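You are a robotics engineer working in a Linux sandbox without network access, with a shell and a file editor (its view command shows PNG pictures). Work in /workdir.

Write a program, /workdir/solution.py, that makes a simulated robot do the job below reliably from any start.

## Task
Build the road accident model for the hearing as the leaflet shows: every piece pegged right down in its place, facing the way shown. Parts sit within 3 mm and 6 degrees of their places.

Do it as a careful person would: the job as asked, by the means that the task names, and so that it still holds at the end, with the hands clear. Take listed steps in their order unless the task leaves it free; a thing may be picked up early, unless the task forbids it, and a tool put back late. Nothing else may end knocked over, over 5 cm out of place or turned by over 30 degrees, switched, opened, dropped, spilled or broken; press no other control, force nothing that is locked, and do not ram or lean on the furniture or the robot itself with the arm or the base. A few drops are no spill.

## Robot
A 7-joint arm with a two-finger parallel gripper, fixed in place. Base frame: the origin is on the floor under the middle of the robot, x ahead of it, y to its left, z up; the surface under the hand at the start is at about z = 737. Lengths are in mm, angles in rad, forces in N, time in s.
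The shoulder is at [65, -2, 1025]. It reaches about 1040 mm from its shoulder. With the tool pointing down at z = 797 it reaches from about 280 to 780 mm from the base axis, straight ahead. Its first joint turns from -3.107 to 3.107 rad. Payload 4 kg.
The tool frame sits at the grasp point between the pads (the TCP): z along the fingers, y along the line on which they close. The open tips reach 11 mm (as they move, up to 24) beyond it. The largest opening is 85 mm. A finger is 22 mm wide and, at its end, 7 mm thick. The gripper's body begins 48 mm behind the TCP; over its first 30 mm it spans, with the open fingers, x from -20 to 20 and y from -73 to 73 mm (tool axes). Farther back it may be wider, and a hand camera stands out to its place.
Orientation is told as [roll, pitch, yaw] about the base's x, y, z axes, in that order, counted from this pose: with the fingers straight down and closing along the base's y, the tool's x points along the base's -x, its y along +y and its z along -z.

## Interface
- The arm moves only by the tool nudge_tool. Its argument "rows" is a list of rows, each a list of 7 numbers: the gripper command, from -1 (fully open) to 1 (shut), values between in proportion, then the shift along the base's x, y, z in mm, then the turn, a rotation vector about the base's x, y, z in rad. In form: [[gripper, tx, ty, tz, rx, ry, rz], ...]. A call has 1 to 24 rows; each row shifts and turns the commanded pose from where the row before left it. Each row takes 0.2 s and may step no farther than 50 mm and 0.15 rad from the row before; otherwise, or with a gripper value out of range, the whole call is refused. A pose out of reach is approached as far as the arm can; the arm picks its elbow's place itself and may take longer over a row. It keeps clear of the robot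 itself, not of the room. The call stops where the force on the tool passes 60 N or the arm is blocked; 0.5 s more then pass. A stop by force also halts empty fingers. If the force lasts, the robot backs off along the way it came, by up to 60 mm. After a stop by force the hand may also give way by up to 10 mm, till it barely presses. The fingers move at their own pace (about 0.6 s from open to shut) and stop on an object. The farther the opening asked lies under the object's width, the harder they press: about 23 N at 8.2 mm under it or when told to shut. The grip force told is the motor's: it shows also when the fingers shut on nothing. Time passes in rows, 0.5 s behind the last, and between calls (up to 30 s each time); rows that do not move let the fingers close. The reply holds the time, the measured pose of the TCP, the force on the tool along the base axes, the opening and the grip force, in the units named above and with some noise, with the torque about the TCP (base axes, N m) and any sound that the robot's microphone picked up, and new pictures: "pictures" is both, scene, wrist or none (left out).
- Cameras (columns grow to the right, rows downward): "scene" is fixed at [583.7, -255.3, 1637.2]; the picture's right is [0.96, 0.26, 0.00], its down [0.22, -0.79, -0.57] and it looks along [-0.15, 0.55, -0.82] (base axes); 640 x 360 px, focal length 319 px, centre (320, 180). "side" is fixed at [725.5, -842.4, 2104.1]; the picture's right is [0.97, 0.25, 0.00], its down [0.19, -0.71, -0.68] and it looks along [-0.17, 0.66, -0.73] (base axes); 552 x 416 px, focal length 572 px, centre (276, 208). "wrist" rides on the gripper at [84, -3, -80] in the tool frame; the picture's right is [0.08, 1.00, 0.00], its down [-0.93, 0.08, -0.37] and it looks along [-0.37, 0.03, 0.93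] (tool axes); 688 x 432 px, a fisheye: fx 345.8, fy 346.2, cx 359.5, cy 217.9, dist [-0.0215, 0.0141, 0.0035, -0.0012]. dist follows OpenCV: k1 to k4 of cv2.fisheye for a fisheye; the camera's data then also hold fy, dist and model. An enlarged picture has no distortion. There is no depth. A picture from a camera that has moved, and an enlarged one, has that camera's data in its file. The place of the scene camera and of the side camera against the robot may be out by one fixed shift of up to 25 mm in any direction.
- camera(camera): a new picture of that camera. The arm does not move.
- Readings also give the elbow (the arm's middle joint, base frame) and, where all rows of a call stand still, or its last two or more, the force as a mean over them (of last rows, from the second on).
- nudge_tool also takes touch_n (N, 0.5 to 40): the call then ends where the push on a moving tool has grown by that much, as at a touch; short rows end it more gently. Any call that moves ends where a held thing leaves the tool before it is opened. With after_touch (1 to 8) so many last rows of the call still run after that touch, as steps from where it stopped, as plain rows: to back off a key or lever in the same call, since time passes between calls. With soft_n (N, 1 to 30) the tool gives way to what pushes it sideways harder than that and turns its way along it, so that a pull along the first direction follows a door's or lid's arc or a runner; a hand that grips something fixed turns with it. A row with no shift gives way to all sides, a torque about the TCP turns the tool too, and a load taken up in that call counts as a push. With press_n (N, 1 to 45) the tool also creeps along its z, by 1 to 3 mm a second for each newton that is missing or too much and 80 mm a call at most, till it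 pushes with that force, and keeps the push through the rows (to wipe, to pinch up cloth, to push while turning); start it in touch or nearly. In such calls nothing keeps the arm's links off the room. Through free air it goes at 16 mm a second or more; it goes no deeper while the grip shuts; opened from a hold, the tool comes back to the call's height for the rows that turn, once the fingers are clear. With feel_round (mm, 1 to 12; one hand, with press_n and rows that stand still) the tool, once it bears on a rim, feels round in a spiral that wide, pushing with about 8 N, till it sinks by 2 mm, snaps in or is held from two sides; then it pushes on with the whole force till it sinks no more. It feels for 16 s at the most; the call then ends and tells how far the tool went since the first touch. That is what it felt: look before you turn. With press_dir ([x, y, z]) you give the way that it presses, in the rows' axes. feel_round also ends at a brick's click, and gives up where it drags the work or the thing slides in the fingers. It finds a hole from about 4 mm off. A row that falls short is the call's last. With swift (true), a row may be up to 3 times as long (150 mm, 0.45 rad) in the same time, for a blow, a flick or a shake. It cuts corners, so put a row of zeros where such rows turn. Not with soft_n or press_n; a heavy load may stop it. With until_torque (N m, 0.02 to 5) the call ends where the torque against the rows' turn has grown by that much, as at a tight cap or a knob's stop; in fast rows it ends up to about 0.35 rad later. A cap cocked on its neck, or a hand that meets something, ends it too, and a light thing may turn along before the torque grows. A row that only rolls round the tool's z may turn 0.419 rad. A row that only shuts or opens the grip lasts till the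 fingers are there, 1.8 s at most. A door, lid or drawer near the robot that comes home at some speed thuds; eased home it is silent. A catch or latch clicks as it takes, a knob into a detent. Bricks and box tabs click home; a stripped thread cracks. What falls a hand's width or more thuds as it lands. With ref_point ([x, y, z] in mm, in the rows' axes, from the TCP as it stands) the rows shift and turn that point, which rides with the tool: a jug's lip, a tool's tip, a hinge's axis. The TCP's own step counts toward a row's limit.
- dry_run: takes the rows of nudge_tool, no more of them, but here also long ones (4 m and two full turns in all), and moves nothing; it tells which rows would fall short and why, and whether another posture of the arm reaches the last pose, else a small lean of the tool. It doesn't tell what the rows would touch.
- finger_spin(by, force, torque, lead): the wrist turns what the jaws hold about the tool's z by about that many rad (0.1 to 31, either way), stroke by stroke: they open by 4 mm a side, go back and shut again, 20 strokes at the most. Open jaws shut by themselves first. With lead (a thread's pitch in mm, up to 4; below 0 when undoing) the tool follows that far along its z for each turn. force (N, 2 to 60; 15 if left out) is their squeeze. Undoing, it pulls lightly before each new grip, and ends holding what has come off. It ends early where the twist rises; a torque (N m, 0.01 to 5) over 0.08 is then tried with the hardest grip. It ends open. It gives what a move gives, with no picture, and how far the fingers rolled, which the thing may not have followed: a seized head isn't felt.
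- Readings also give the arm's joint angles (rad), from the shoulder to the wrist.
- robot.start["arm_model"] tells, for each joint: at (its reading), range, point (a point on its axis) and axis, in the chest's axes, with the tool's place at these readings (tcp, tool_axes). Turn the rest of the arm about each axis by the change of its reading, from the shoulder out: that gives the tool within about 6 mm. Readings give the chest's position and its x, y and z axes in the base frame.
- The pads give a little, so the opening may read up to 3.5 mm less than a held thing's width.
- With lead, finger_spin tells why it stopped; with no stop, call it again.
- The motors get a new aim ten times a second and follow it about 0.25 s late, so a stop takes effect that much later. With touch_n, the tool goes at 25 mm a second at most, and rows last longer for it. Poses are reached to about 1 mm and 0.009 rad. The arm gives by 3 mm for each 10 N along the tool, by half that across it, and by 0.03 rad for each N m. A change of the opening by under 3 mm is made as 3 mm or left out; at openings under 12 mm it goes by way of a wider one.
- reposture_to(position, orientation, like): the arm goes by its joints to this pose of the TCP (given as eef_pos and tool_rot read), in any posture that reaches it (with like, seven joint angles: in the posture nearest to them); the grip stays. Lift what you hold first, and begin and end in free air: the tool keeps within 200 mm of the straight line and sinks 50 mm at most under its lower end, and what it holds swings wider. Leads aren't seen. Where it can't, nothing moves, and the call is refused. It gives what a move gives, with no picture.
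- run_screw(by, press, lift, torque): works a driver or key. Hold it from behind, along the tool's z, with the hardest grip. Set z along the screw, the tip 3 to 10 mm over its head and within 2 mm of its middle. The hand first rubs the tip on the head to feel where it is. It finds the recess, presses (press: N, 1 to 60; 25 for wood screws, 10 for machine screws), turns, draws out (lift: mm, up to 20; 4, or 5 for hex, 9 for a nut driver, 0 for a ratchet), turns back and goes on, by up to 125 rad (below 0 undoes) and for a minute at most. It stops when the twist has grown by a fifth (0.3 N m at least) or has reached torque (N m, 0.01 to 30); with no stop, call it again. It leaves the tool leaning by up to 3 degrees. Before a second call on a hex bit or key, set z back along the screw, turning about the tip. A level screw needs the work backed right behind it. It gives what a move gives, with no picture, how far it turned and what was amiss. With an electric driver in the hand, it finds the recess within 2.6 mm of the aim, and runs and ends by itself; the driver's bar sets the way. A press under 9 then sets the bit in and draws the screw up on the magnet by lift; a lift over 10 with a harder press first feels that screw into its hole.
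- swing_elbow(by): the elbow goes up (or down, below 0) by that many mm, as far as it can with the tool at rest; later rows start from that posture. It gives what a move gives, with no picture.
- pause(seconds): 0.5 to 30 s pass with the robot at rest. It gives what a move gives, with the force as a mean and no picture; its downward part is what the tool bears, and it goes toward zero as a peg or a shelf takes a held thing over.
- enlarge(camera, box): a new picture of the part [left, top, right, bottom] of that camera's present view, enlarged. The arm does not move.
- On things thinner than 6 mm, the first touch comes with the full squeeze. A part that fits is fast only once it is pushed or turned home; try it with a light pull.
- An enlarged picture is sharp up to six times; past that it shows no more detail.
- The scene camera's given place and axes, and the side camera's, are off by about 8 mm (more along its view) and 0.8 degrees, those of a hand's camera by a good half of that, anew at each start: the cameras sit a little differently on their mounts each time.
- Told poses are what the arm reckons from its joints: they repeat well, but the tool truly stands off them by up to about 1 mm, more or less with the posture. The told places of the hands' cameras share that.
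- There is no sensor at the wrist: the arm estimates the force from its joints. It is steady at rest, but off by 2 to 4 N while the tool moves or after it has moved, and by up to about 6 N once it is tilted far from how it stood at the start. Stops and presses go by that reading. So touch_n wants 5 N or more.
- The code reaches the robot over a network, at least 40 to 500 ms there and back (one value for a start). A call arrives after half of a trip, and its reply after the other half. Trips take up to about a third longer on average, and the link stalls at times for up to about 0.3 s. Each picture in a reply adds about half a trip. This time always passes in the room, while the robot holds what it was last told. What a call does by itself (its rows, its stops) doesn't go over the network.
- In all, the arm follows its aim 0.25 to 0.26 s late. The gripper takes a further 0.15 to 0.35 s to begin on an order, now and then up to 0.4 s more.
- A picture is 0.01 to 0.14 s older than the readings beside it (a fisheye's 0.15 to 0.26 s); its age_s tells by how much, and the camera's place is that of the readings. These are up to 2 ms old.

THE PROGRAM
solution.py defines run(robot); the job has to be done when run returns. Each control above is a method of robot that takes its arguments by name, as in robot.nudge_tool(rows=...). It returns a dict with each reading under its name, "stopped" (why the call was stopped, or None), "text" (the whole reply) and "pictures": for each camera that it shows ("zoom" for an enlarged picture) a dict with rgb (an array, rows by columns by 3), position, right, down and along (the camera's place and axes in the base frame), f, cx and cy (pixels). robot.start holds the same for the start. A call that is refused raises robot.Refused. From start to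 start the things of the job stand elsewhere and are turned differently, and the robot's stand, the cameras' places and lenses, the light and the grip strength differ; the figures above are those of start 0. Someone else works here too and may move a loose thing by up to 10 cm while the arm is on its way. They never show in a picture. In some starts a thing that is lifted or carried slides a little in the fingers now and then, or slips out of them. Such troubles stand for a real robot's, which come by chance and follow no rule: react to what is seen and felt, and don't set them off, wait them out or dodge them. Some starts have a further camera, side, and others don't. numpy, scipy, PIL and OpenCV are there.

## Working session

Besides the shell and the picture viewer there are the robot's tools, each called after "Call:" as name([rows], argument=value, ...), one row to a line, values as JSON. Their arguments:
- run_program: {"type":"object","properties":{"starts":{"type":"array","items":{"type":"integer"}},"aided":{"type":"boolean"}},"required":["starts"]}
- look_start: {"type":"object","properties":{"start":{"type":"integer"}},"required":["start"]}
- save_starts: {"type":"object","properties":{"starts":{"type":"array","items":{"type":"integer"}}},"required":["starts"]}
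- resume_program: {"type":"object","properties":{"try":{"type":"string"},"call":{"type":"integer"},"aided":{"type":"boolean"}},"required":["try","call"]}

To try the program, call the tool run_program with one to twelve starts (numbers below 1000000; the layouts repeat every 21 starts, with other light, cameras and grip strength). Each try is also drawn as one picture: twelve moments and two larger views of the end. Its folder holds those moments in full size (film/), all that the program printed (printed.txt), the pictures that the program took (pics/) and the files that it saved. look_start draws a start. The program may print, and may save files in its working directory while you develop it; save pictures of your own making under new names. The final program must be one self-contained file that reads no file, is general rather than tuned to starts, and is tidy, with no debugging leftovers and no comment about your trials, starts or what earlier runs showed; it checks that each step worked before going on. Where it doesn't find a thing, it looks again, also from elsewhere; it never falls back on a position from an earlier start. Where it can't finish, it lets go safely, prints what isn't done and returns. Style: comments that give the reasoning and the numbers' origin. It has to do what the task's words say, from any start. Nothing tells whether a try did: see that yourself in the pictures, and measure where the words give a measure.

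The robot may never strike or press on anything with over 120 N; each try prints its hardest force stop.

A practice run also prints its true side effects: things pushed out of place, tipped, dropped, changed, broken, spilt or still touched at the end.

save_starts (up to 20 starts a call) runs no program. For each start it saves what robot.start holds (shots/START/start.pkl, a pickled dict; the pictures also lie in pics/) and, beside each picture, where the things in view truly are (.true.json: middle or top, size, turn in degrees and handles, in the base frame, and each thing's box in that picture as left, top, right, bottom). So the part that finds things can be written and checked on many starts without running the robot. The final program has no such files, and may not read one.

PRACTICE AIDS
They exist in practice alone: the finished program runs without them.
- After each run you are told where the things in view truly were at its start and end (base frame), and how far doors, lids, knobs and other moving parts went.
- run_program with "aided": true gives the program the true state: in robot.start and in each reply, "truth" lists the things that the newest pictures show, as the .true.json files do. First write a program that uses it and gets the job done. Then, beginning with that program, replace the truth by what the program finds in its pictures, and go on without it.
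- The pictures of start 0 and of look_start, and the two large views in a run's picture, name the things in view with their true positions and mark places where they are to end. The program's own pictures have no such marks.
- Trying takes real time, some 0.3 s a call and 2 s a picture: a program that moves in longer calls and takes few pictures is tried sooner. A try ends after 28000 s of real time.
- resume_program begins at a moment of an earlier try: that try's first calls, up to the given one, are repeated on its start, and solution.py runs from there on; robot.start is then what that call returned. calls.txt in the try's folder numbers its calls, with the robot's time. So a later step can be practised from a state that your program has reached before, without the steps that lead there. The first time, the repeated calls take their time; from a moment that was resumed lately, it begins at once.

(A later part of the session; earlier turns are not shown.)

```bash
cd /workdir && ls -la . src runs && cat build.sh && cat src/10_geom.py src/20_arm.py
```

```text
.:
total 54420
drwxr-xr-x  7 agent agent     4096 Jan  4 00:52 .
drwxr-xr-x 22 root  root      4096 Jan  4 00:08 ..
-rw-r--r--  1 agent agent      726 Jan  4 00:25 b1.py
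-rw-r--r--  1 agent agent     3021 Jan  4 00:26 b2.py
-rwxr-xr-x  1 agent agent       97 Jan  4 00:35 build.sh
-rw-r--r--  1 agent agent      558 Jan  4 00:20 cat.py
-rw-r--r--  1 agent agent     1431 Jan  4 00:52 col.py
-rw-r--r--  1 agent agent 53126784 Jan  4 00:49 data.pkl
-rw-r--r--  1 agent agent     3453 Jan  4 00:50 dim.py
-rw-r--r--  1 agent agent     1051 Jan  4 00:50 dim2.py
-rw-r--r--  1 agent agent      830 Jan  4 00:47 dv.py
-rw-r--r--  1 agent agent     5036 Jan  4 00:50 fit_car.pkl
-rw-r--r--  1 agent agent     1739 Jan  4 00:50 fit_hedge.pkl
-rw-r--r--  1 agent agent     2243 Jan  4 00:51 fit_house.pkl
-rw-r--r--  1 agent agent     1973 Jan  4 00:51 fit_lamp.pkl
-rw-r--r--  1 agent agent     2747 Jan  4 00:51 fit_light.pkl
-rw-r--r--  1 agent agent     2315 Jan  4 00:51 fit_shelter.pkl
-rw-r--r--  1 agent agent     1899 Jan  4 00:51 fit_shop.pkl
-rw-r--r--  1 agent agent     3366 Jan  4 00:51 fit_tree.pkl
-rw-r--r--  1 agent agent     2253 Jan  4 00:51 fit_van.pkl
-rw-r--r--  1 agent agent     1105 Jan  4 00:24 leafall.py
-rw-r--r--  1 agent agent    32727 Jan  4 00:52 lib.py
-rw-r--r--  1 agent agent  1670953 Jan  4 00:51 m.png
-rw-r--r--  1 agent agent   722241 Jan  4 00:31 m2.png
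-rw-r--r--  1 agent agent     1630 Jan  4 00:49 mkdata.py
-rw-r--r--  1 agent agent      253 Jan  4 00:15 mont.py
drwxr-xr-x  2 agent agent     4096 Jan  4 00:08 pics
-rw-r--r--  1 agent agent     4492 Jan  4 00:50 pm.py
drwxr-xr-x 13 agent agent     4096 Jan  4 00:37 runs
drwxr-xr-x 26 agent agent     4096 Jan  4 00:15 shots
-rw-r--r--  1 agent agent    32727 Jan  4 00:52 solution.py
drwxr-xr-x  2 agent agent     4096 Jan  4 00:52 src
drwxr-xr-x  3 agent agent     4096 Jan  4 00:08 start0
-rw-r--r--  1 agent agent      469 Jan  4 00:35 t1.py
-rw-r--r--  1 agent agent     1009 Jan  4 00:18 tr.py

runs:
total 52
drwxr-xr-x 13 agent agent 4096 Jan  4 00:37 .
drwxr-xr-x  7 agent agent 4096 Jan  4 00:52 ..
drwxr-xr-x  4 agent agent 4096 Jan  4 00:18 003_start6
drwxr-xr-x  4 agent agent 4096 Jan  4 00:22 004_start3
drwxr-xr-x  4 agent agent 4096 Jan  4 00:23 005_start0
drwxr-xr-x  4 agent agent 4096 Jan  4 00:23 005_start1
drwxr-xr-x  4 agent agent 4096 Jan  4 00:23 005_start1007
drwxr-xr-x  4 agent agent 4096 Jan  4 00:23 005_start2
drwxr-xr-x  4 agent agent 4096 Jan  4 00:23 005_start4
drwxr-xr-x  4 agent agent 4096 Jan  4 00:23 005_start5
drwxr-xr-x  4 agent agent 4096 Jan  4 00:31 006_start3
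drwxr-xr-x  4 agent agent 4096 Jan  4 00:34 007_start3
drwxr-xr-x  4 agent agent 4096 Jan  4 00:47 008_start6

src:
total 64
drwxr-xr-x 2 agent agent 4096 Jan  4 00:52 .
drwxr-xr-x 7 agent agent 4096 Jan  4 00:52 ..
-rw-r--r-- 1 agent agent 2042 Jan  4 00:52 10_geom.py
-rw-r--r-- 1 agent agent 5533 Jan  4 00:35 20_arm.py
-rw-r--r-- 1 agent agent 4732 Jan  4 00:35 30_view.py
-rw-r--r-- 1 agent agent 7514 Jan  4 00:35 40_board.py
-rw-r--r-- 1 agent agent 4876 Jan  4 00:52 50_solids.py
-rw-r--r-- 1 agent agent 8030 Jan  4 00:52 55_kit.py
-rw-r--r-- 1 agent agent 3700 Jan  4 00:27 dev0.py
-rw-r--r-- 1 agent agent 4956 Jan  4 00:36 dev1.py
#!/bin/sh
# build.sh [extra dev files]
cat src/[0-9]*.py > lib.py; cat lib.py "$@" > solution.py
import functools
import itertools

import cv2
import numpy as np
from scipy.optimize import least_squares
from scipy.spatial import ConvexHull
from scipy.spatial.transform import Rotation

# ---------------------------------------------------------------- geometry
# A pose is a 4 x 4 matrix; lengths are in mm and angles in rad.

UP = np.array([0.0, 0.0, 1.0])
DEG = np.pi / 180
inv = np.linalg.inv
norm = np.linalg.norm


class Trouble(Exception):
    """A step did not work; the text says which."""


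def frame(rotation=None, position=(0, 0, 0)):
    pose = np.eye(4)
    if rotation is not None:
        pose[:3, :3] = rotation
    pose[:3, 3] = position
    return pose


def turn(vector):
    return cv2.Rodrigues(np.asarray(vector, float))[0]


def turn_of(pose):
    return Rotation.from_matrix(pose[:3, :3]).as_rotvec()


def flat(x, y, z=0.0, yaw=0.0):
    return frame(turn(UP * yaw), (x, y, z))


def yaw_of(pose):
    return np.arctan2(pose[1, 0] - pose[0, 1], pose[0, 0] + pose[1, 1])


def shifted(pose, by):
    return frame(pose[:3, :3], pose[:3, 3] + by)


def nudged(pose, step):
    """The pose shifted by step[:3] and turned by step[3:], in its own axes."""
    return pose @ frame(turn(step[3:]), step[:3])


def carry(pose, points):
    return np.asarray(points, float) @ pose[:3, :3].T + pose[:3, 3]


def on_level(points, z=0.0):
    points = np.asarray(points, float)
    return np.concatenate([points, np.full(points.shape[:-1] + (1,), z)], -1)


def unit(vectors):
    return vectors / (norm(vectors, axis=-1, keepdims=True) + 1e-12)


def wrap(angle):
    return (angle + np.pi) % (2 * np.pi) - np.pi


def swing(start, end):
    """Rotation vector of the shortest turn from one direction to another."""
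    axis = np.cross(start, end)
    return unit(axis) * np.arctan2(norm(axis), start @ end)


def circle(count):
    angles = np.arange(count) * 2 * np.pi / count
    return np.c_[np.cos(angles), np.sin(angles)]


def corners(low, high):
    return np.array(list(itertools.product(*zip(low, high))), float)


# ---------------------------------------------------------------- the arm

FINGERS_DOWN = np.diag([-1.0, 1.0, -1.0])
FULL_OPENING = 85.0


def tool_axes(heading, lean=(0, 0, 0)):
    """Fingers down, turned to a heading, then leant by a rotation vector."""
    return turn(lean) @ turn(UP * heading) @ FINGERS_DOWN


def heading_and_lean(pose):
    lean = swing(-UP, pose[:3, 2])
    return yaw_of(turn(-lean) @ pose[:3, :3] @ FINGERS_DOWN), lean


class Arm:
    """Moves the tool and knows which poses are comfortable to reach."""

    def __init__(self, robot):
        self.robot = robot
        self.reading = robot.start
        self.opening_asked = FULL_OPENING
        model = robot.start["arm_model"]
        joints = np.array(model["point"])
        chest = frame(np.array(robot.start["chest axes"]).T, robot.start["chest position"])
        self.shoulder = carry(chest, [*joints[0, :2], joints[1, 2]])
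        self.upper_arm = norm(joints[3] - joints[1])
        self.forearm = norm(joints[5] - joints[3])
        self.hand_length = norm(np.array(model["tcp"]) - joints[5])

    @property
    def pose(self):
        axes = Rotation.from_euler("xyz", self.reading["tool_rot"]).as_matrix()
        return frame(axes @ FINGERS_DOWN, self.reading["eef_pos"])

    @property
    def force(self):
        return np.array(self.reading["contact_force"], float)

    @property
    def opening(self):
        return self.reading["opening"]

    def wrist(self, pose):
        return pose[:3, 3] - self.hand_length * pose[:3, 2] - self.shoulder

    def roll(self, pose):
        """The hand's turn against the arm's plane; the last joint's stops lie near +-pi."""
        wrist = self.wrist(pose)
        return wrap(heading_and_lean(pose)[0] - np.arctan2(wrist[1], wrist[0]) + np.pi)

    def strain(self, pose):
        """0 for an easy pose, rising towards the joints' limits, infinite beyond them."""
        wrist = self.wrist(pose)
        span = norm(wrist)
        slack = self.upper_arm + self.forearm - span
        if slack < 12 or norm(wrist[:2]) < 290:
            return np.inf
        # With the elbow up, the forearm dips below the shoulder-wrist line by the law of cosines.
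        dip = np.arccos((span ** 2 + self.forearm ** 2 - self.upper_arm ** 2) / (2 * span * self.forearm))
        slope = np.arcsin(wrist[2] / span) - dip
        outward = unit(wrist * [1, 1, 0])
        forearm = outward * np.cos(slope) + UP * np.sin(slope)
        hinge = np.cross(forearm, pose[:3, 2])
        bend = np.arctan2(norm(hinge), forearm @ pose[:3, 2])
        twist = np.arccos(np.clip(unit(hinge) @ np.cross(UP, outward), -1, 1))
        roll = max(np.arccos(np.clip(-unit(hinge) @ pose[:3, 1], -1, 1)), abs(self.roll(pose)))
        # The wrist bends to 2.04 and rolls to 3.05; a straight wrist is singular.
        if not 0.3 < bend < 1.95 or roll > 2.85 or twist > 1.5:
            return np.inf
        near = [(40 - slack) / 28, (0.6 - bend) / 0.3, (bend - 1.75) / 0.2, (roll - 2.4) / 0.45, (twist - 0.9) / 0.6]
        return float(np.sum(np.maximum(near, 0) ** 2))

    def send(self, steps, **options):
        """Runs rows of shift and turn; tells why they were stopped, if they were."""
        grip = float(np.clip(1 - 2 * self.opening_asked / FULL_OPENING, -1, 1))
        rows = [[grip] + [float(value) for value in step] for step in steps]
        for first in range(0, len(rows), 24):
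            self.reading = self.robot.nudge_tool(rows=rows[first:first + 24], **options)
            if self.reading["stopped"]:
                break
        return self.reading["stopped"]

    def steps_to(self, goal, pace):
        """A straight way whose turn goes round the side that the last joint allows."""
        start = self.pose
        (heading, lean), (end_heading, end_lean) = heading_and_lean(start), heading_and_lean(goal)
        bearings = [np.arctan2(*self.wrist(pose)[1::-1]) for pose in (start, goal)]
        spin = self.roll(goal) - self.roll(start) + wrap(bearings[1] - bearings[0])
        if abs(self.roll(start) - self.reading["joint angles"][6]) > np.pi:
            spin += 2 * np.pi * np.sign(self.roll(start))
        shift = goal[:3, 3] - start[:3, 3]
        # Turns slow down with the pace; 40 mm and 0.14 rad lie just inside a row's limits.
        angle = abs(spin) + norm(end_lean - lean)
        count = int(max(norm(shift) / pace, angle / min(0.14, 0.02 + pace / 250))) + 1
        axes = [tool_axes(heading + spin * t, lean + (end_lean - lean) * t) for t in np.linspace(0, 1, count + 1)]
        return [np.r_[shift / count, turn_of(after @ before.T)] for before, after in zip(axes, axes[1:])]

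    def move(self, goal, pace=40.0, rest=0, **options):
        """Goes towards a pose at `pace` mm a row, then stands still for `rest` rows."""
        return self.send(self.steps_to(goal, pace) + [np.zeros(6)] * rest, **options)

    def go(self, goal, pace=40.0, rest=0):
        """A move through free air, which has to arrive."""
        for _ in range(3):
            stopped = self.move(goal, pace, rest)
            miss = inv(goal) @ self.pose
            if norm(miss[:3, 3]) < 4 and norm(turn_of(miss)) < 0.03:
                return
            if stopped:
                break
        raise Trouble(f"the arm did not arrive ({stopped or 'it fell short'})")

    def grip(self, opening):
        """Five rows cover the gripper's delay and, with the call's end, its stroke."""
        self.opening_asked = min(opening, FULL_OPENING)
        self.send([np.zeros(6)] * 5)
```

```bash
cd /workdir && cat src/30_view.py src/40_board.py
```

```text
# ---------------------------------------------------------------- pictures


class View:
    """One picture with its camera's pose and lens."""

    def __init__(self, picture, correction=None):
        self.rgb = np.asarray(picture["rgb"], np.float32)
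        axes = np.array([picture[key] for key in ("right", "down", "along")], float).T
        self.told = frame(Rotation.from_matrix(axes).as_matrix(), picture["position"])
        self.pose = self.told if correction is None else self.told @ correction
        self.focal = np.array([picture["f"], picture.get("fy", picture["f"])], float)
        # The told centre counts from a pixel's corner, array indices from its middle.
        self.centre = np.array([picture["cx"], picture["cy"]], float) - 0.5
        self.fisheye = np.asarray(picture["dist"], float) if picture.get("model") == "fisheye" else None
        self.size = np.array(self.rgb.shape[1::-1])
        self.tool = None
        self.opening = FULL_OPENING

    @property
    def eye(self):
        return self.pose[:3, 3]

    def lens(self, local):
        if self.fisheye is None:
            return self.centre + self.focal * local[..., :2] / np.maximum(local[..., 2:], 1e-3)
        off_axis = norm(local[..., :2], axis=-1, keepdims=True) + 1e-9
        angle = np.arctan2(off_axis, local[..., 2:])
        bent = angle * np.polyval([*self.fisheye[::-1], 1], np.minimum(angle, 1.3) ** 2)
        return self.centre + self.focal * local[..., :2] * bent / off_axis

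    def project(self, points):
        return self.lens((points - self.eye) @ self.pose[:3, :3])

    def covers(self, pixels, margin=0):
        return np.all((pixels >= margin) & (pixels <= self.size - 1 - margin), -1)

    def sample(self, pixels, image=None):
        """Colours at a two-dimensional array of pixel places."""
        image = self.rgb if image is None else image
        return cv2.remap(image, pixels.astype(np.float32), None, cv2.INTER_LINEAR, borderMode=cv2.BORDER_REPLICATE)

    def scale(self, point):
        """Pixels for each mm at a point."""
        return self.focal[0] / norm(point - self.eye)

    def plan(self, plane, half_size, cell):
        """The picture laid onto a plane: colours, where they are valid, and each cell's x and y."""
        grid = np.stack(np.meshgrid(*[np.arange(-half, half + cell / 2, cell) for half in half_size]), -1)
        pixels = self.project(carry(plane, on_level(grid)))
        blur = 0.4 * cell * self.scale(plane[:3, 3])
        image = cv2.GaussianBlur(self.rgb, (0, 0), blur) if blur > 0.5 else self.rgb
        return self.sample(pixels, image), self.covers(pixels), grid


class HandCamera:
    """Takes pictures from the wrist, with the mounting error taken out once it is known."""

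    def __init__(self, robot, arm):
        self.robot, self.arm = robot, arm
        self.wide = View(robot.start["pictures"]["wrist"])
        self.mounts = [inv(arm.pose) @ self.wide.told]
        self.correction = np.eye(4)

    @property
    def told_mount(self):
        """The tool's angles are told more coarsely than the camera's, hence the mean over pictures."""
        mean = np.mean(self.mounts, 0)
        return frame(Rotation.from_matrix(mean[:3, :3]).as_matrix(), mean[:3, 3])

    @property
    def mount(self):
        return self.told_mount @ self.correction

    def develop(self, picture):
        view = View(picture, self.correction)
        self.mounts.append(inv(self.arm.pose) @ view.told)
        view.tool = view.told @ inv(self.told_mount)
        view.opening = self.arm.opening
        return view

    def whole(self):
        return self.develop(self.robot.camera(camera="wrist")["pictures"]["wrist"])

    def close_up(self, points):
        """An enlarged, undistorted picture round these points; beyond six times nothing is gained."""
        pixels = self.wide.lens(carry(inv(self.arm.pose @ self.mount), points))
        pixels = np.clip(pixels, 0, self.wide.size)
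        low, high = pixels.min(0), pixels.max(0)
        half = np.minimum(np.maximum((high - low) / 2, self.wide.size[0] / 12), self.wide.size / 2)
        middle = np.clip((low + high) / 2, half, self.wide.size - half)
        box = [int(round(value)) for value in (*(middle - half), *(middle + half))]
        return self.develop(self.robot.enlarge(camera="wrist", box=box)["pictures"]["zoom"])

    def pose_to_see(self, point, distance, axes):
        """The tool pose with these axes that has the point a little above the picture's middle,
        away from the fingers, which fill its lower part."""
        mount = self.mount
        sight = axes @ mount[:3, :3] @ unit(np.array([0, -0.12, 1]))
        return frame(axes, point - distance * sight - axes @ mount[:3, 3])


# ---------------------------------------------------------------- the junction board
# Board axes as in the leaflet's view from above: x to the right, y up the page,
# the origin in the middle of the top face. The holes were measured from close pictures.

BOARD_HALF = np.array([190.0, 135.0])
BOARD_THICKNESS = 18.0
TABLE_LEVEL = 737.0  # from the task; a first guess only, the true level is measured
PEG_LENGTH = 10.0
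PEG_PAIR = np.array([[-20.0, 0, 0], [20.0, 0, 0]])
ONE_PEG = np.zeros((1, 3))

# The leaflet's steps 2 to 7 in their order: the piece, the middle of its pegs and its facing in degrees.
LEAFLET = [
    ("blue car", 23.6, 35.5, -72), ("red car", -15.3, -44.4, 10),
    ("yellow car", 134.6, 11.5, 180), ("van", -130.3, 15.6, 180),
    ("hedge", -76.3, 99.5, 90), ("shop", 145.7, 104.4, 0), ("house", -145.3, 101.5, 0),
    ("traffic light", -52.3, 54.5, 0), ("traffic light", 82.7, 54.5, 0),
    ("street lamp", -54.3, -92.3, 180), ("bus shelter", -135.3, -114.3, 180),
    ("tree", 107.6, -114.3, 0), ("tree", 167.6, -114.3, 0),
]
SINGLE_PEGGED = ("traffic light", "street lamp", "tree")
# Pairs of holes that the leaflet leaves empty.
SPARE_PLACES = [(134.6, -46.4, 0), (-130.3, -46.4, 0), (-17.3, 103.5, 90)]
HOLES = np.vstack(
    [carry(flat(x, y, 0, facing * DEG), ONE_PEG if name in SINGLE_PEGGED else PEG_PAIR)
     for name, x, y, facing in LEAFLET + [("", *place) for place in SPARE_PLACES]])


def board_print(points):
    """Rough brightness and greenness of the board's print and of the table round it."""
    x, y = points[..., 0], points[..., 1]
    from_road = np.minimum(abs(x - 15) - 55, abs(y + 15) - 60)
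    board = (abs(x) < BOARD_HALF[0]) & (abs(y) < BOARD_HALF[1])
    grass = board & (from_road > 22)
    brightness = np.where(grass, 0.55, np.where(board & (from_road < 0), 0.5, 0.9))
    return np.float32(brightness), np.float32(grass)


def spot_board(view, plane, half_size):
    """Matches the print against a picture at every turn; gives the match (up to 1) and the pose."""
    cell = 5.0
    colours, valid, grid = view.plan(plane, half_size, cell)
    colours[~valid] = np.median(colours[valid], 0) if valid.any() else 0
    red, green, blue = np.moveaxis(np.log(colours + 15), -1, 0)
    layers = [(red + green + blue) / 3, np.clip(green - 0.7 * red - 0.3 * blue, -0.1, 0.35)]
    half = ((BOARD_HALF + 10) // cell).astype(int)
    prints = board_print(np.stack(np.meshgrid(*[np.arange(-h, h + 1) * cell for h in half]), -1))
    side = max(valid.shape)
    middle = (np.array(valid.shape[::-1]) - 1) / 2
    # A trace of grain keeps the normalised match finite on blank areas.
    grain = np.random.default_rng(0).normal(0, 0.02, (side, side)).astype(np.float32)
    best = (-1.0, plane)
    for yaw in np.arange(0, 360, 3) * DEG:
        axes = turn(UP * yaw)[:2, :2]
        warp = np.c_[axes, middle - axes @ np.full(2, (side - 1) / 2)]
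        match = 0
        for layer, wanted in zip(layers, prints):
            turned = cv2.warpAffine(layer, warp, (side, side), flags=cv2.INTER_LINEAR | cv2.WARP_INVERSE_MAP,
                                    borderValue=float(np.median(layer)))
            match = match + cv2.matchTemplate(turned + grain, wanted, cv2.TM_CCOEFF_NORMED) / 2
        _, score, _, place = cv2.minMaxLoc(match)
        if score > best[0]:
            best = (score, plane @ flat(*(grid[0, 0] + cell * (warp @ [*(place + half), 1])), 0, yaw))
    return best


def centre_hole(view, grey, plane, place):
    """Fits a circle to the step from a hole's black (3.1 mm in radius) to its pale rim."""
    rays, radii = circle(32), np.arange(1.0, 5.3, 0.1)
    design = np.c_[rays, np.ones(32)]
    each = np.arange(32)
    for _ in range(3):
        pixels = view.project(carry(plane, on_level(place + rays[:, None] * radii[:, None])))
        if not view.covers(pixels).all():
            return None
        profile = view.sample(pixels, grey)
        dark, pale = np.median(profile[:, 0]), np.median(profile.max(1))
        level = (dark + pale) / 2
        after = np.maximum((profile > level).argmax(1), 1)
        low, high = profile[each, after - 1], profile[each, after]
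        rim = radii[after - 1] + 0.1 * np.clip((level - low) / (high - low + 1e-6), 0, 1)
        fit = np.linalg.lstsq(design, rim, rcond=None)[0]
        place = place + fit[:2]
    is_hole = np.std(design @ fit - rim) < 0.2 and 2.3 < fit[2] < 3.9 and pale > 1.5 * dark + 10
    return place if is_hole else None


def find_holes(view, plane, half_size):
    """x and y, in the plane's axes, of all the holes that a picture shows on it."""
    colours, valid, grid = view.plan(plane, half_size, 1.0)
    shade = np.log(colours.mean(-1) + 15)
    spots = cv2.GaussianBlur(shade, (0, 0), 3.5) - cv2.GaussianBlur(shade, (0, 0), 1.6)
    peaks = (spots == cv2.dilate(spots, np.ones((7, 7)))) & (spots > 0.2) & valid
    grey = view.rgb.mean(-1)
    found = [centre_hole(view, grey, plane, place) for place in grid[peaks]]
    return np.array([place for place in found if place is not None]).reshape(-1, 2)


def match_holes(view, board, reach):
    """Tells which holes of the board a picture shows, for a board within `reach` of the given pose.

    Gives their numbers, their pixels and the board's pose from them, or None."""
    found = find_holes(view, board, BOARD_HALF + reach)
    seen, known = found @ [1, 1j], HOLES[:, :2] @ [1, 1j]
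    if len(seen) < 3:
        return None
    # Two pairings of a seen with a known hole fix a shift, turn and scale; the one that explains most wins.
    i, j = np.nonzero(abs(seen[:, None] - known) < reach)
    a, b = np.triu_indices(len(i), 1)
    apart = abs(known[j[a]] - known[j[b]]) > 30
    a, b = a[apart], b[apart]
    factor = (seen[i[a]] - seen[i[b]]) / (known[j[a]] - known[j[b]])
    offset = seen[i[a]] - factor * known[j[a]]
    likely = (abs(abs(factor) - 1) < 0.08) & (abs(np.angle(factor)) < reach / 100)
    if not likely.any():
        return None
    factor, offset = factor[likely][:3000], offset[likely][:3000]
    gaps = abs((factor[:, None] * known + offset[:, None])[:, None] - seen[:, None])
    gaps = gaps[np.minimum(gaps.min(2), 1.5).sum(1).argmin()]
    good = gaps.min(1) < 1.5
    if good.sum() < (3 if reach < 8 else 6):
        return None
    numbers = gaps.argmin(1)[good]
    factor, offset = np.polyfit(known[numbers], seen[good], 1)
    # A board that looks too large lies nearer to the camera in proportion.
    pose = board @ flat(offset.real, offset.imag, 0, np.angle(factor))
    pose[:3, 3] = view.eye + (pose[:3, 3] - view.eye) / abs(factor)
    return numbers, view.project(carry(board, on_level(found[good]))), pose


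def solve_mount(sightings, board):
    """The hand camera's mounting error and the board's pose that explain all sightings of the holes."""
    def misfit(values):
        correction, pose = nudged(np.eye(4), values[:6]), nudged(board, values[6:])
        gaps = [(view.lens(carry(inv(view.told @ correction) @ pose, HOLES[numbers])) - pixels).ravel()
                / view.scale(board[:3, 3]) for view, numbers, pixels in sightings]
        # Holes count to 0.5 mm (the arm's own error); the mount is told to about 5 mm and 0.5 degrees.
        return np.r_[np.concatenate(gaps) / 0.5, values[:3] / 5, values[3:6] / 0.01, values[9:11] / 0.001]

    result = least_squares(misfit, np.zeros(12), x_scale=np.tile([1, 1, 1, 0.003, 0.003, 0.003], 2))
    return nudged(np.eye(4), result.x[:6]), nudged(board, result.x[6:]), 0.5 * np.std(result.fun[:-8])
```

```bash
cd /workdir && cat src/50_solids.py src/55_kit.py
```

```text
# ---------------------------------------------------------------- solid models


class Solid:
    """A convex part: its faces as planes, and its edges with the two faces that meet there."""

    def __init__(self, points, colour=None, smooth=False):
        hull = ConvexHull(points)
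        self.colour = colour
        self.points = hull.points[hull.vertices]
        self.volume = hull.volume
        self.planes = hull.equations[np.unique(hull.equations.round(4) + 0.0, axis=0, return_index=True)[1]]
        face, side = np.nonzero(hull.neighbors > np.arange(len(hull.neighbors))[:, None])
        normals = np.stack([hull.equations[face, :3], hull.equations[hull.neighbors[face, side], :3]], 1)
        ends = hull.points[np.stack([hull.simplices[face, (side + k) % 3] for k in (1, 2)], 1)]
        flatness = np.sum(normals[:, 0] * normals[:, 1], -1)
        real = flatness < 0.9999
        self.edges, self.edge_normals = ends[real], normals[real]
        # Faces that meet at over 40 degrees make a true edge; flatter ones only model a curve.
        self.sharp = (flatness[real] < np.cos(40 * DEG)) & (not smooth)


def block(x, y, z, colour=None, radius=0.0):
    """A box over these ranges (one number stands for +- that), with its edges rounded."""
    low, high = np.array([sorted((-span, span) if np.isscalar(span) else span) for span in (x, y, z)]).T
    if not radius:
        return Solid(corners(low, high), colour)
    # A ball of 26 points, widened by 4 % so that its flats and its corners err alike.
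    ball = 1.04 * radius * unit(np.array([way for way in itertools.product((-1, 0, 1), repeat=3) if any(way)]))
    points = (corners(low + radius, high - radius)[:, None] + ball).reshape(-1, 3)
    return Solid(np.clip(points, low, high), colour, smooth=True)


def turned(profile, colour=None, sides=16, smooth=False):
    """A body round the z axis from (radius, z) pairs."""
    return Solid(np.vstack([on_level(radius * circle(sides), z) for radius, z in profile]), colour, smooth)


def prism(outline, y, colour):
    """An outline in x and z, drawn out over a range of y."""
    return Solid([(x, side, z) for x, z in outline for side in y], colour)


class Shape:
    """A thing made of convex parts, in its own axes."""

    def __init__(self, parts, spacing=2.0):
        self.parts = parts
        self.colours = [part.colour for part in parts]
        self.planes = np.vstack([part.planes for part in parts]).astype(np.float32)
        self.firsts = np.cumsum([0] + [len(part.planes) for part in parts[:-1]])
        points = np.vstack([part.points for part in parts])
        self.hull = points[ConvexHull(points).vertices]
        self.middle = (points.min(0) + points.max(0)) / 2
        self.radius = norm(points - self.middle, axis=1).max()
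        # Marks are spread along all edges; each stands for a length of its edge.
        edges = np.vstack([part.edges for part in parts])
        lengths = norm(edges[:, 1] - edges[:, 0], axis=1)
        counts = np.ceil(lengths / spacing).astype(int)
        which = np.repeat(np.arange(len(edges)), counts)
        along = np.concatenate([(np.arange(count) + 0.5) / count for count in counts])[:, None]
        self.marks = edges[which, 0] * (1 - along) + edges[which, 1] * along
        self.tangents = unit(edges[which, 1] - edges[which, 0])
        self.lengths = (lengths / counts)[which]
        self.normals = np.vstack([part.edge_normals for part in parts])[which]
        self.sharp = np.concatenate([part.sharp for part in parts])[which]

    def hit(self, eye, rays, grown=0.0):
        """How far each ray from the eye goes to the shape (infinite for a miss), and which part it meets."""
        slope = self.planes[:, :3] @ np.float32(rays.T)
        slope[slope == 0] = 1e-9
        reach = np.float32(grown - self.planes[:, :3] @ eye - self.planes[:, 3])[:, None] / slope
        enter = np.maximum.reduceat(np.where(slope < 0, reach, -np.inf), self.firsts)
        leave = np.minimum.reduceat(np.where(slope > 0, reach, np.inf), self.firsts)
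        enter[(enter > leave) | (enter < 0)] = np.inf
        return enter.min(0), enter.argmin(0)

    def hides(self, eye, points, grown=0.0):
        return self.hit(eye, unit(points - eye), grown)[0] < norm(points - eye, axis=1)

    def gap(self, points):
        """A lower bound on each point's distance from the shape; below 0 inside it."""
        beyond = self.planes[:, :3] @ np.float32(points.T) + self.planes[:, 3:]
        return np.maximum.reduceat(beyond, self.firsts).min(0)

    def outline(self, eye):
        """The numbers of the marks that lie on edges seen from the eye."""
        facing = np.einsum("nkd,nd->nk", self.normals, eye - self.marks) > 0
        marks = np.nonzero((facing[:, 0] != facing[:, 1]) | (self.sharp & facing[:, 0]))[0]
        return marks[~self.hides(eye, self.marks[marks], -0.05)]


# ---------------------------------------------------------------- the kit's pieces
# A piece's origin lies between its pegs, on the face of the board that it stands on.
# Vehicles head along +x; doors, awning, open side, signal lamps and lamp arm face -y.
# The sizes come from fitting these models to close pictures taken from all sides.

SIDES = (-1, 1)
ACROSS_X, ACROSS_Y, ACROSS_Z = np.eye(3)


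class Kind:
    """A sort of piece: its model and the ways to grip it.

    A grip is (closing direction, middle between the pads, width, reluctance to use it).
    `twins` are the turns about z after which the piece looks the same."""

    def __init__(self, parts, pegs, grips, twins=(0.0,)):
        peg = turned([(1.2, -PEG_LENGTH), (2.9, -7.5), (2.9, 3.0 if len(pegs) == 2 else 1.0)], sides=10)
        self.shape = Shape(parts + [Solid(peg.points + place, "wood", smooth=True) for place in pegs])
        self.pegs, self.grips, self.twins = pegs, grips, twins
        # Boxes round the larger parts and the pegs do for keeping clear.
        self.bulk = Shape([Solid(corners(part.points.min(0), part.points.max(0)))
                           for part in self.shape.parts if part.volume > 200], spacing=8.0)
        self.weight_at = np.average([part.points.mean(0) for part in parts], 0, [part.volume for part in parts])
        self.rests = self.find_rests()
        self.aspects = {}

    def find_rests(self):
        """The poses in which the piece can lie on the plane z = 0: hull faces under its centre of weight."""
        planes = Solid(self.shape.hull).planes
        heights = -(planes[:, :3] @ self.weight_at + planes[:, 3])
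        rests = []
        for k in np.argsort(heights):
            down = planes[k, :3]
            under = np.all(planes[:, :3] @ (self.weight_at + heights[k] * down) + planes[:, 3] < 0.01)
            known = any(-down @ turn(UP * twin) @ rest[2, :3] > np.cos(20 * DEG)
                        for rest in rests for twin in self.twins)
            if under and not known and down[2] > -0.99:
                rests.append(frame(Rotation.align_vectors([-UP], [down])[0].as_matrix(), -UP * planes[k, 3]))
        return rests


def vehicle(paint, length, width, waist, cabin, glass, axle):
    """Half length and width, the body's height, side outlines of cabin and glazing, and half the wheelbase."""
    roof = cabin[-1][1]
    parts = [block(length, width, (3, waist), paint, 3), prism(cabin, (1.5 - width, width - 1.5), paint),
             prism(glass, (1.25 - width, width - 1.25), "glass")]
    for end, side in itertools.product(SIDES, SIDES):
        parts.append(prism(6.3 * circle(14) + [end * axle, 6.7], (side * (width - 4), side * (width + 0.2)), "black"))
        parts.append(block((end * (length - 1), end * (length + 1.5)), (side * (width - 9), side * (width - 3)),
                           (waist - 7.2, waist - 3.4), "white" if end > 0 else "red"))
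    grips = [(ACROSS_Y, (x, 0, waist / 2 + 2), 2 * width, abs(x) / 8) for x in (0, -24, 24)]
    return Kind(parts, PEG_PAIR, grips + [(ACROSS_Z, (-1, 0, (roof + 3) / 2), roof - 3, 1)])


def car(paint):
    return vehicle(paint, 42, 17, 17.2, [(-38.6, 17), (17.8, 17), (5.4, 29), (-31, 29)],
                   [(-39, 19.4), (16.6, 19.4), (7.3, 27.3), (-32.6, 27.3)], 26.1)


def van():
    return vehicle("white", 49, 19, 21.8, [(-48, 21.3), (38.8, 21.3), (26.5, 43), (-48, 43)],
                   [(12.4, 25.6), (36.8, 25.6), (29.1, 39), (12.4, 39)], 30.4)


def hedge():
    grips = [(ACROSS_Y, (0, 0, 20), 16, 0), (ACROSS_X, (0, 0, 22), 60, 0.3), (ACROSS_Z, (0, 0, 18), 36, 1)]
    return Kind([block(30, 8, (0, 36), "hedge", 4)], PEG_PAIR, grips, (0.0, np.pi))


def shop():
    front = (-22.4, -21)
    parts = [block(37.9, 21.9, (0, 51.8), "brick"), block(35.3, 19.3, (51, 52.5), "slate"),
             block(36, (-29, -21.8), (38.9, 42.5), "yellow"),
             block((-32.4, 12), front, (9.3, 32), "glass"), block((17.8, 33.2), front, (0, 34), "cream")]
    grips = [(ACROSS_X, (0, 0, 36), 76, 0), (ACROSS_X, (0, 0, 26), 76, 0.3),
             (ACROSS_Y, (0, -3.5, 41), 51, 2), (ACROSS_Z, (0, 0, 26), 52, 2)]
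    return Kind(parts, PEG_PAIR, grips + [(ACROSS_Y, (22 * end, 0, 18), 44, 3) for end in SIDES])


def house():
    front = (-23.3, -22)
    roof = Solid([(37 * end, y, z) for end in SIDES for y, z in ((-24.8, 45.9), (24.8, 45.9), (0, 66))], "tile")
    parts = [block(35, 22.8, (0, 46.4), "cream"), roof, block(8, front, (0, 37.6), "hedge")]
    parts += [block((14 * side, 29 * side), front, (18.3, 34), "glass") for side in SIDES]
    grips = [(ACROSS_X, (0, 0, 51), 74, 0), (ACROSS_Y, (0, 0, 46), 49.6, 2.5), (ACROSS_X, (0, 0, 22), 70, 2)]
    return Kind(parts, PEG_PAIR, grips + [(ACROSS_Y, (20 * end, 0, 20), 46.6, 3) for end in SIDES])


def bus_shelter():
    parts = [block(30.7, 12, (0, 3.1), "steel"), block(30.7, (9.8, 12), (2, 44), "steel"),
             block(33, 14, (43.4, 46.9), "slate"), block(24.5, (0.6, 11), (12.5, 16), "bark")]
    parts += [block((28.4 * end, 30.7 * end), (-11.3, 11), (2, 44), "steel") for end in SIDES]
    grips = [(ACROSS_X, (0, 0, 44), 66, 0), (ACROSS_Y, (0, 0, 45), 28, 1.5),
             (ACROSS_X, (0, 0, 20), 61.4, 2), (ACROSS_Z, (0, 0, 23.5), 47, 2)]
    return Kind(parts, PEG_PAIR, grips)


def traffic_light():
    parts = [turned([(7.9, 0), (7.9, 4)], "black", 20), turned([(2.5, 3), (2.5, 44)], "steel", 12),
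             block(7, 6, (43, 75), "black", 1.5)]
    parts += [prism(4.2 * circle(12) + [0, z], (-7, -5), colour)
              for z, colour in ((49.6, "green"), (59.1, "yellow"), (68.6, "red"))]
    return Kind(parts, ONE_PEG, [(ACROSS_X, (0, 0, 60), 14, 0), (ACROSS_Y, (0, -0.3, 60), 12.6, 0.5)])


def round_grips(z, width, reluctance):
    return [(way, (0, 0, z), width, reluctance) for way in on_level(circle(24)[:12])]


def street_lamp():
    parts = [turned([(8, 0), (8, 3)], "zinc", 20), turned([(6, 2), (6, 26.6), (2.8, 30)], "zinc", smooth=True),
             turned([(2.8, 27), (2.6, 97)], "zinc", 12), block(6, (-26, 3), (96, 105), "zinc", 2)]
    grips = [(ACROSS_X, (0, -5, 101), 12, 0), (ACROSS_Y, (0, -11.5, 101), 29, 1.5)]
    return Kind(parts, ONE_PEG, grips + round_grips(60, 5.4, 3)[::3])


def tree():
    parts = [turned([(7.9, 0), (7.9, 2.2)], "bark", 20), turned([(4.5, 1), (3.9, 37)], "bark", 12),
             turned([(7, 35), (20, 46), (20, 66), (7.6, 82)], "leaf", 24, smooth=True)]
    return Kind(parts, ONE_PEG, round_grips(56, 40, 0), tuple(np.arange(0, 360, 30) * DEG))


def make_kit():
    return {"blue car": car("blue"), "red car": car("red"), "yellow car": car("yellow"), "van": van(),
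            "hedge": hedge(), "shop": shop(), "house": house(), "traffic light": traffic_light(),
            "street lamp": street_lamp(), "bus shelter": bus_shelter(), "tree": tree()}


# ---------------------------------------------------------------- the hand's shape


def tip_reach(opening):
    """The fingers swing on links 57.5 mm long: their tips lie 11 mm beyond the TCP when open, 24 when shut."""
    return np.sqrt(57.5 ** 2 - (opening / 2 - 5.7) ** 2) - 33.0


@functools.lru_cache(maxsize=None)
def gripper_shape(opening, camera=None):
    """Fingers, links and palm in the tool's axes; given the camera's place, also that and the wrist."""
    half, tip = opening / 2, tip_reach(opening)
    finger = [(half, tip), (half + 7.5, tip), (half + 14.5, tip - 7), (half + 15.5, tip - 38), (half, tip - 38)]
    links = [(half + 1, tip - 40), (half + 15, tip - 36), (half + 31, tip - 47), (63, -60), (69, -92), (7, -80)]
    parts = [Solid([(x * end, y * side, z) for y, z in outline for end in SIDES])
             for outline, x in ((finger, 11), (links, 20)) for side in SIDES]
    parts.append(block(38, 42, (-150, -64)))
    if camera is not None:
        x, y, z = camera
        parts += [turned([(50, -360), (50, -140)], sides=8), block((0, 90), 50, (-180, -135)),
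                  block((40, x + 27), (y - 24, y + 24), (z - 40, z + 10))]
    return Shape(parts, spacing=15.0)
```

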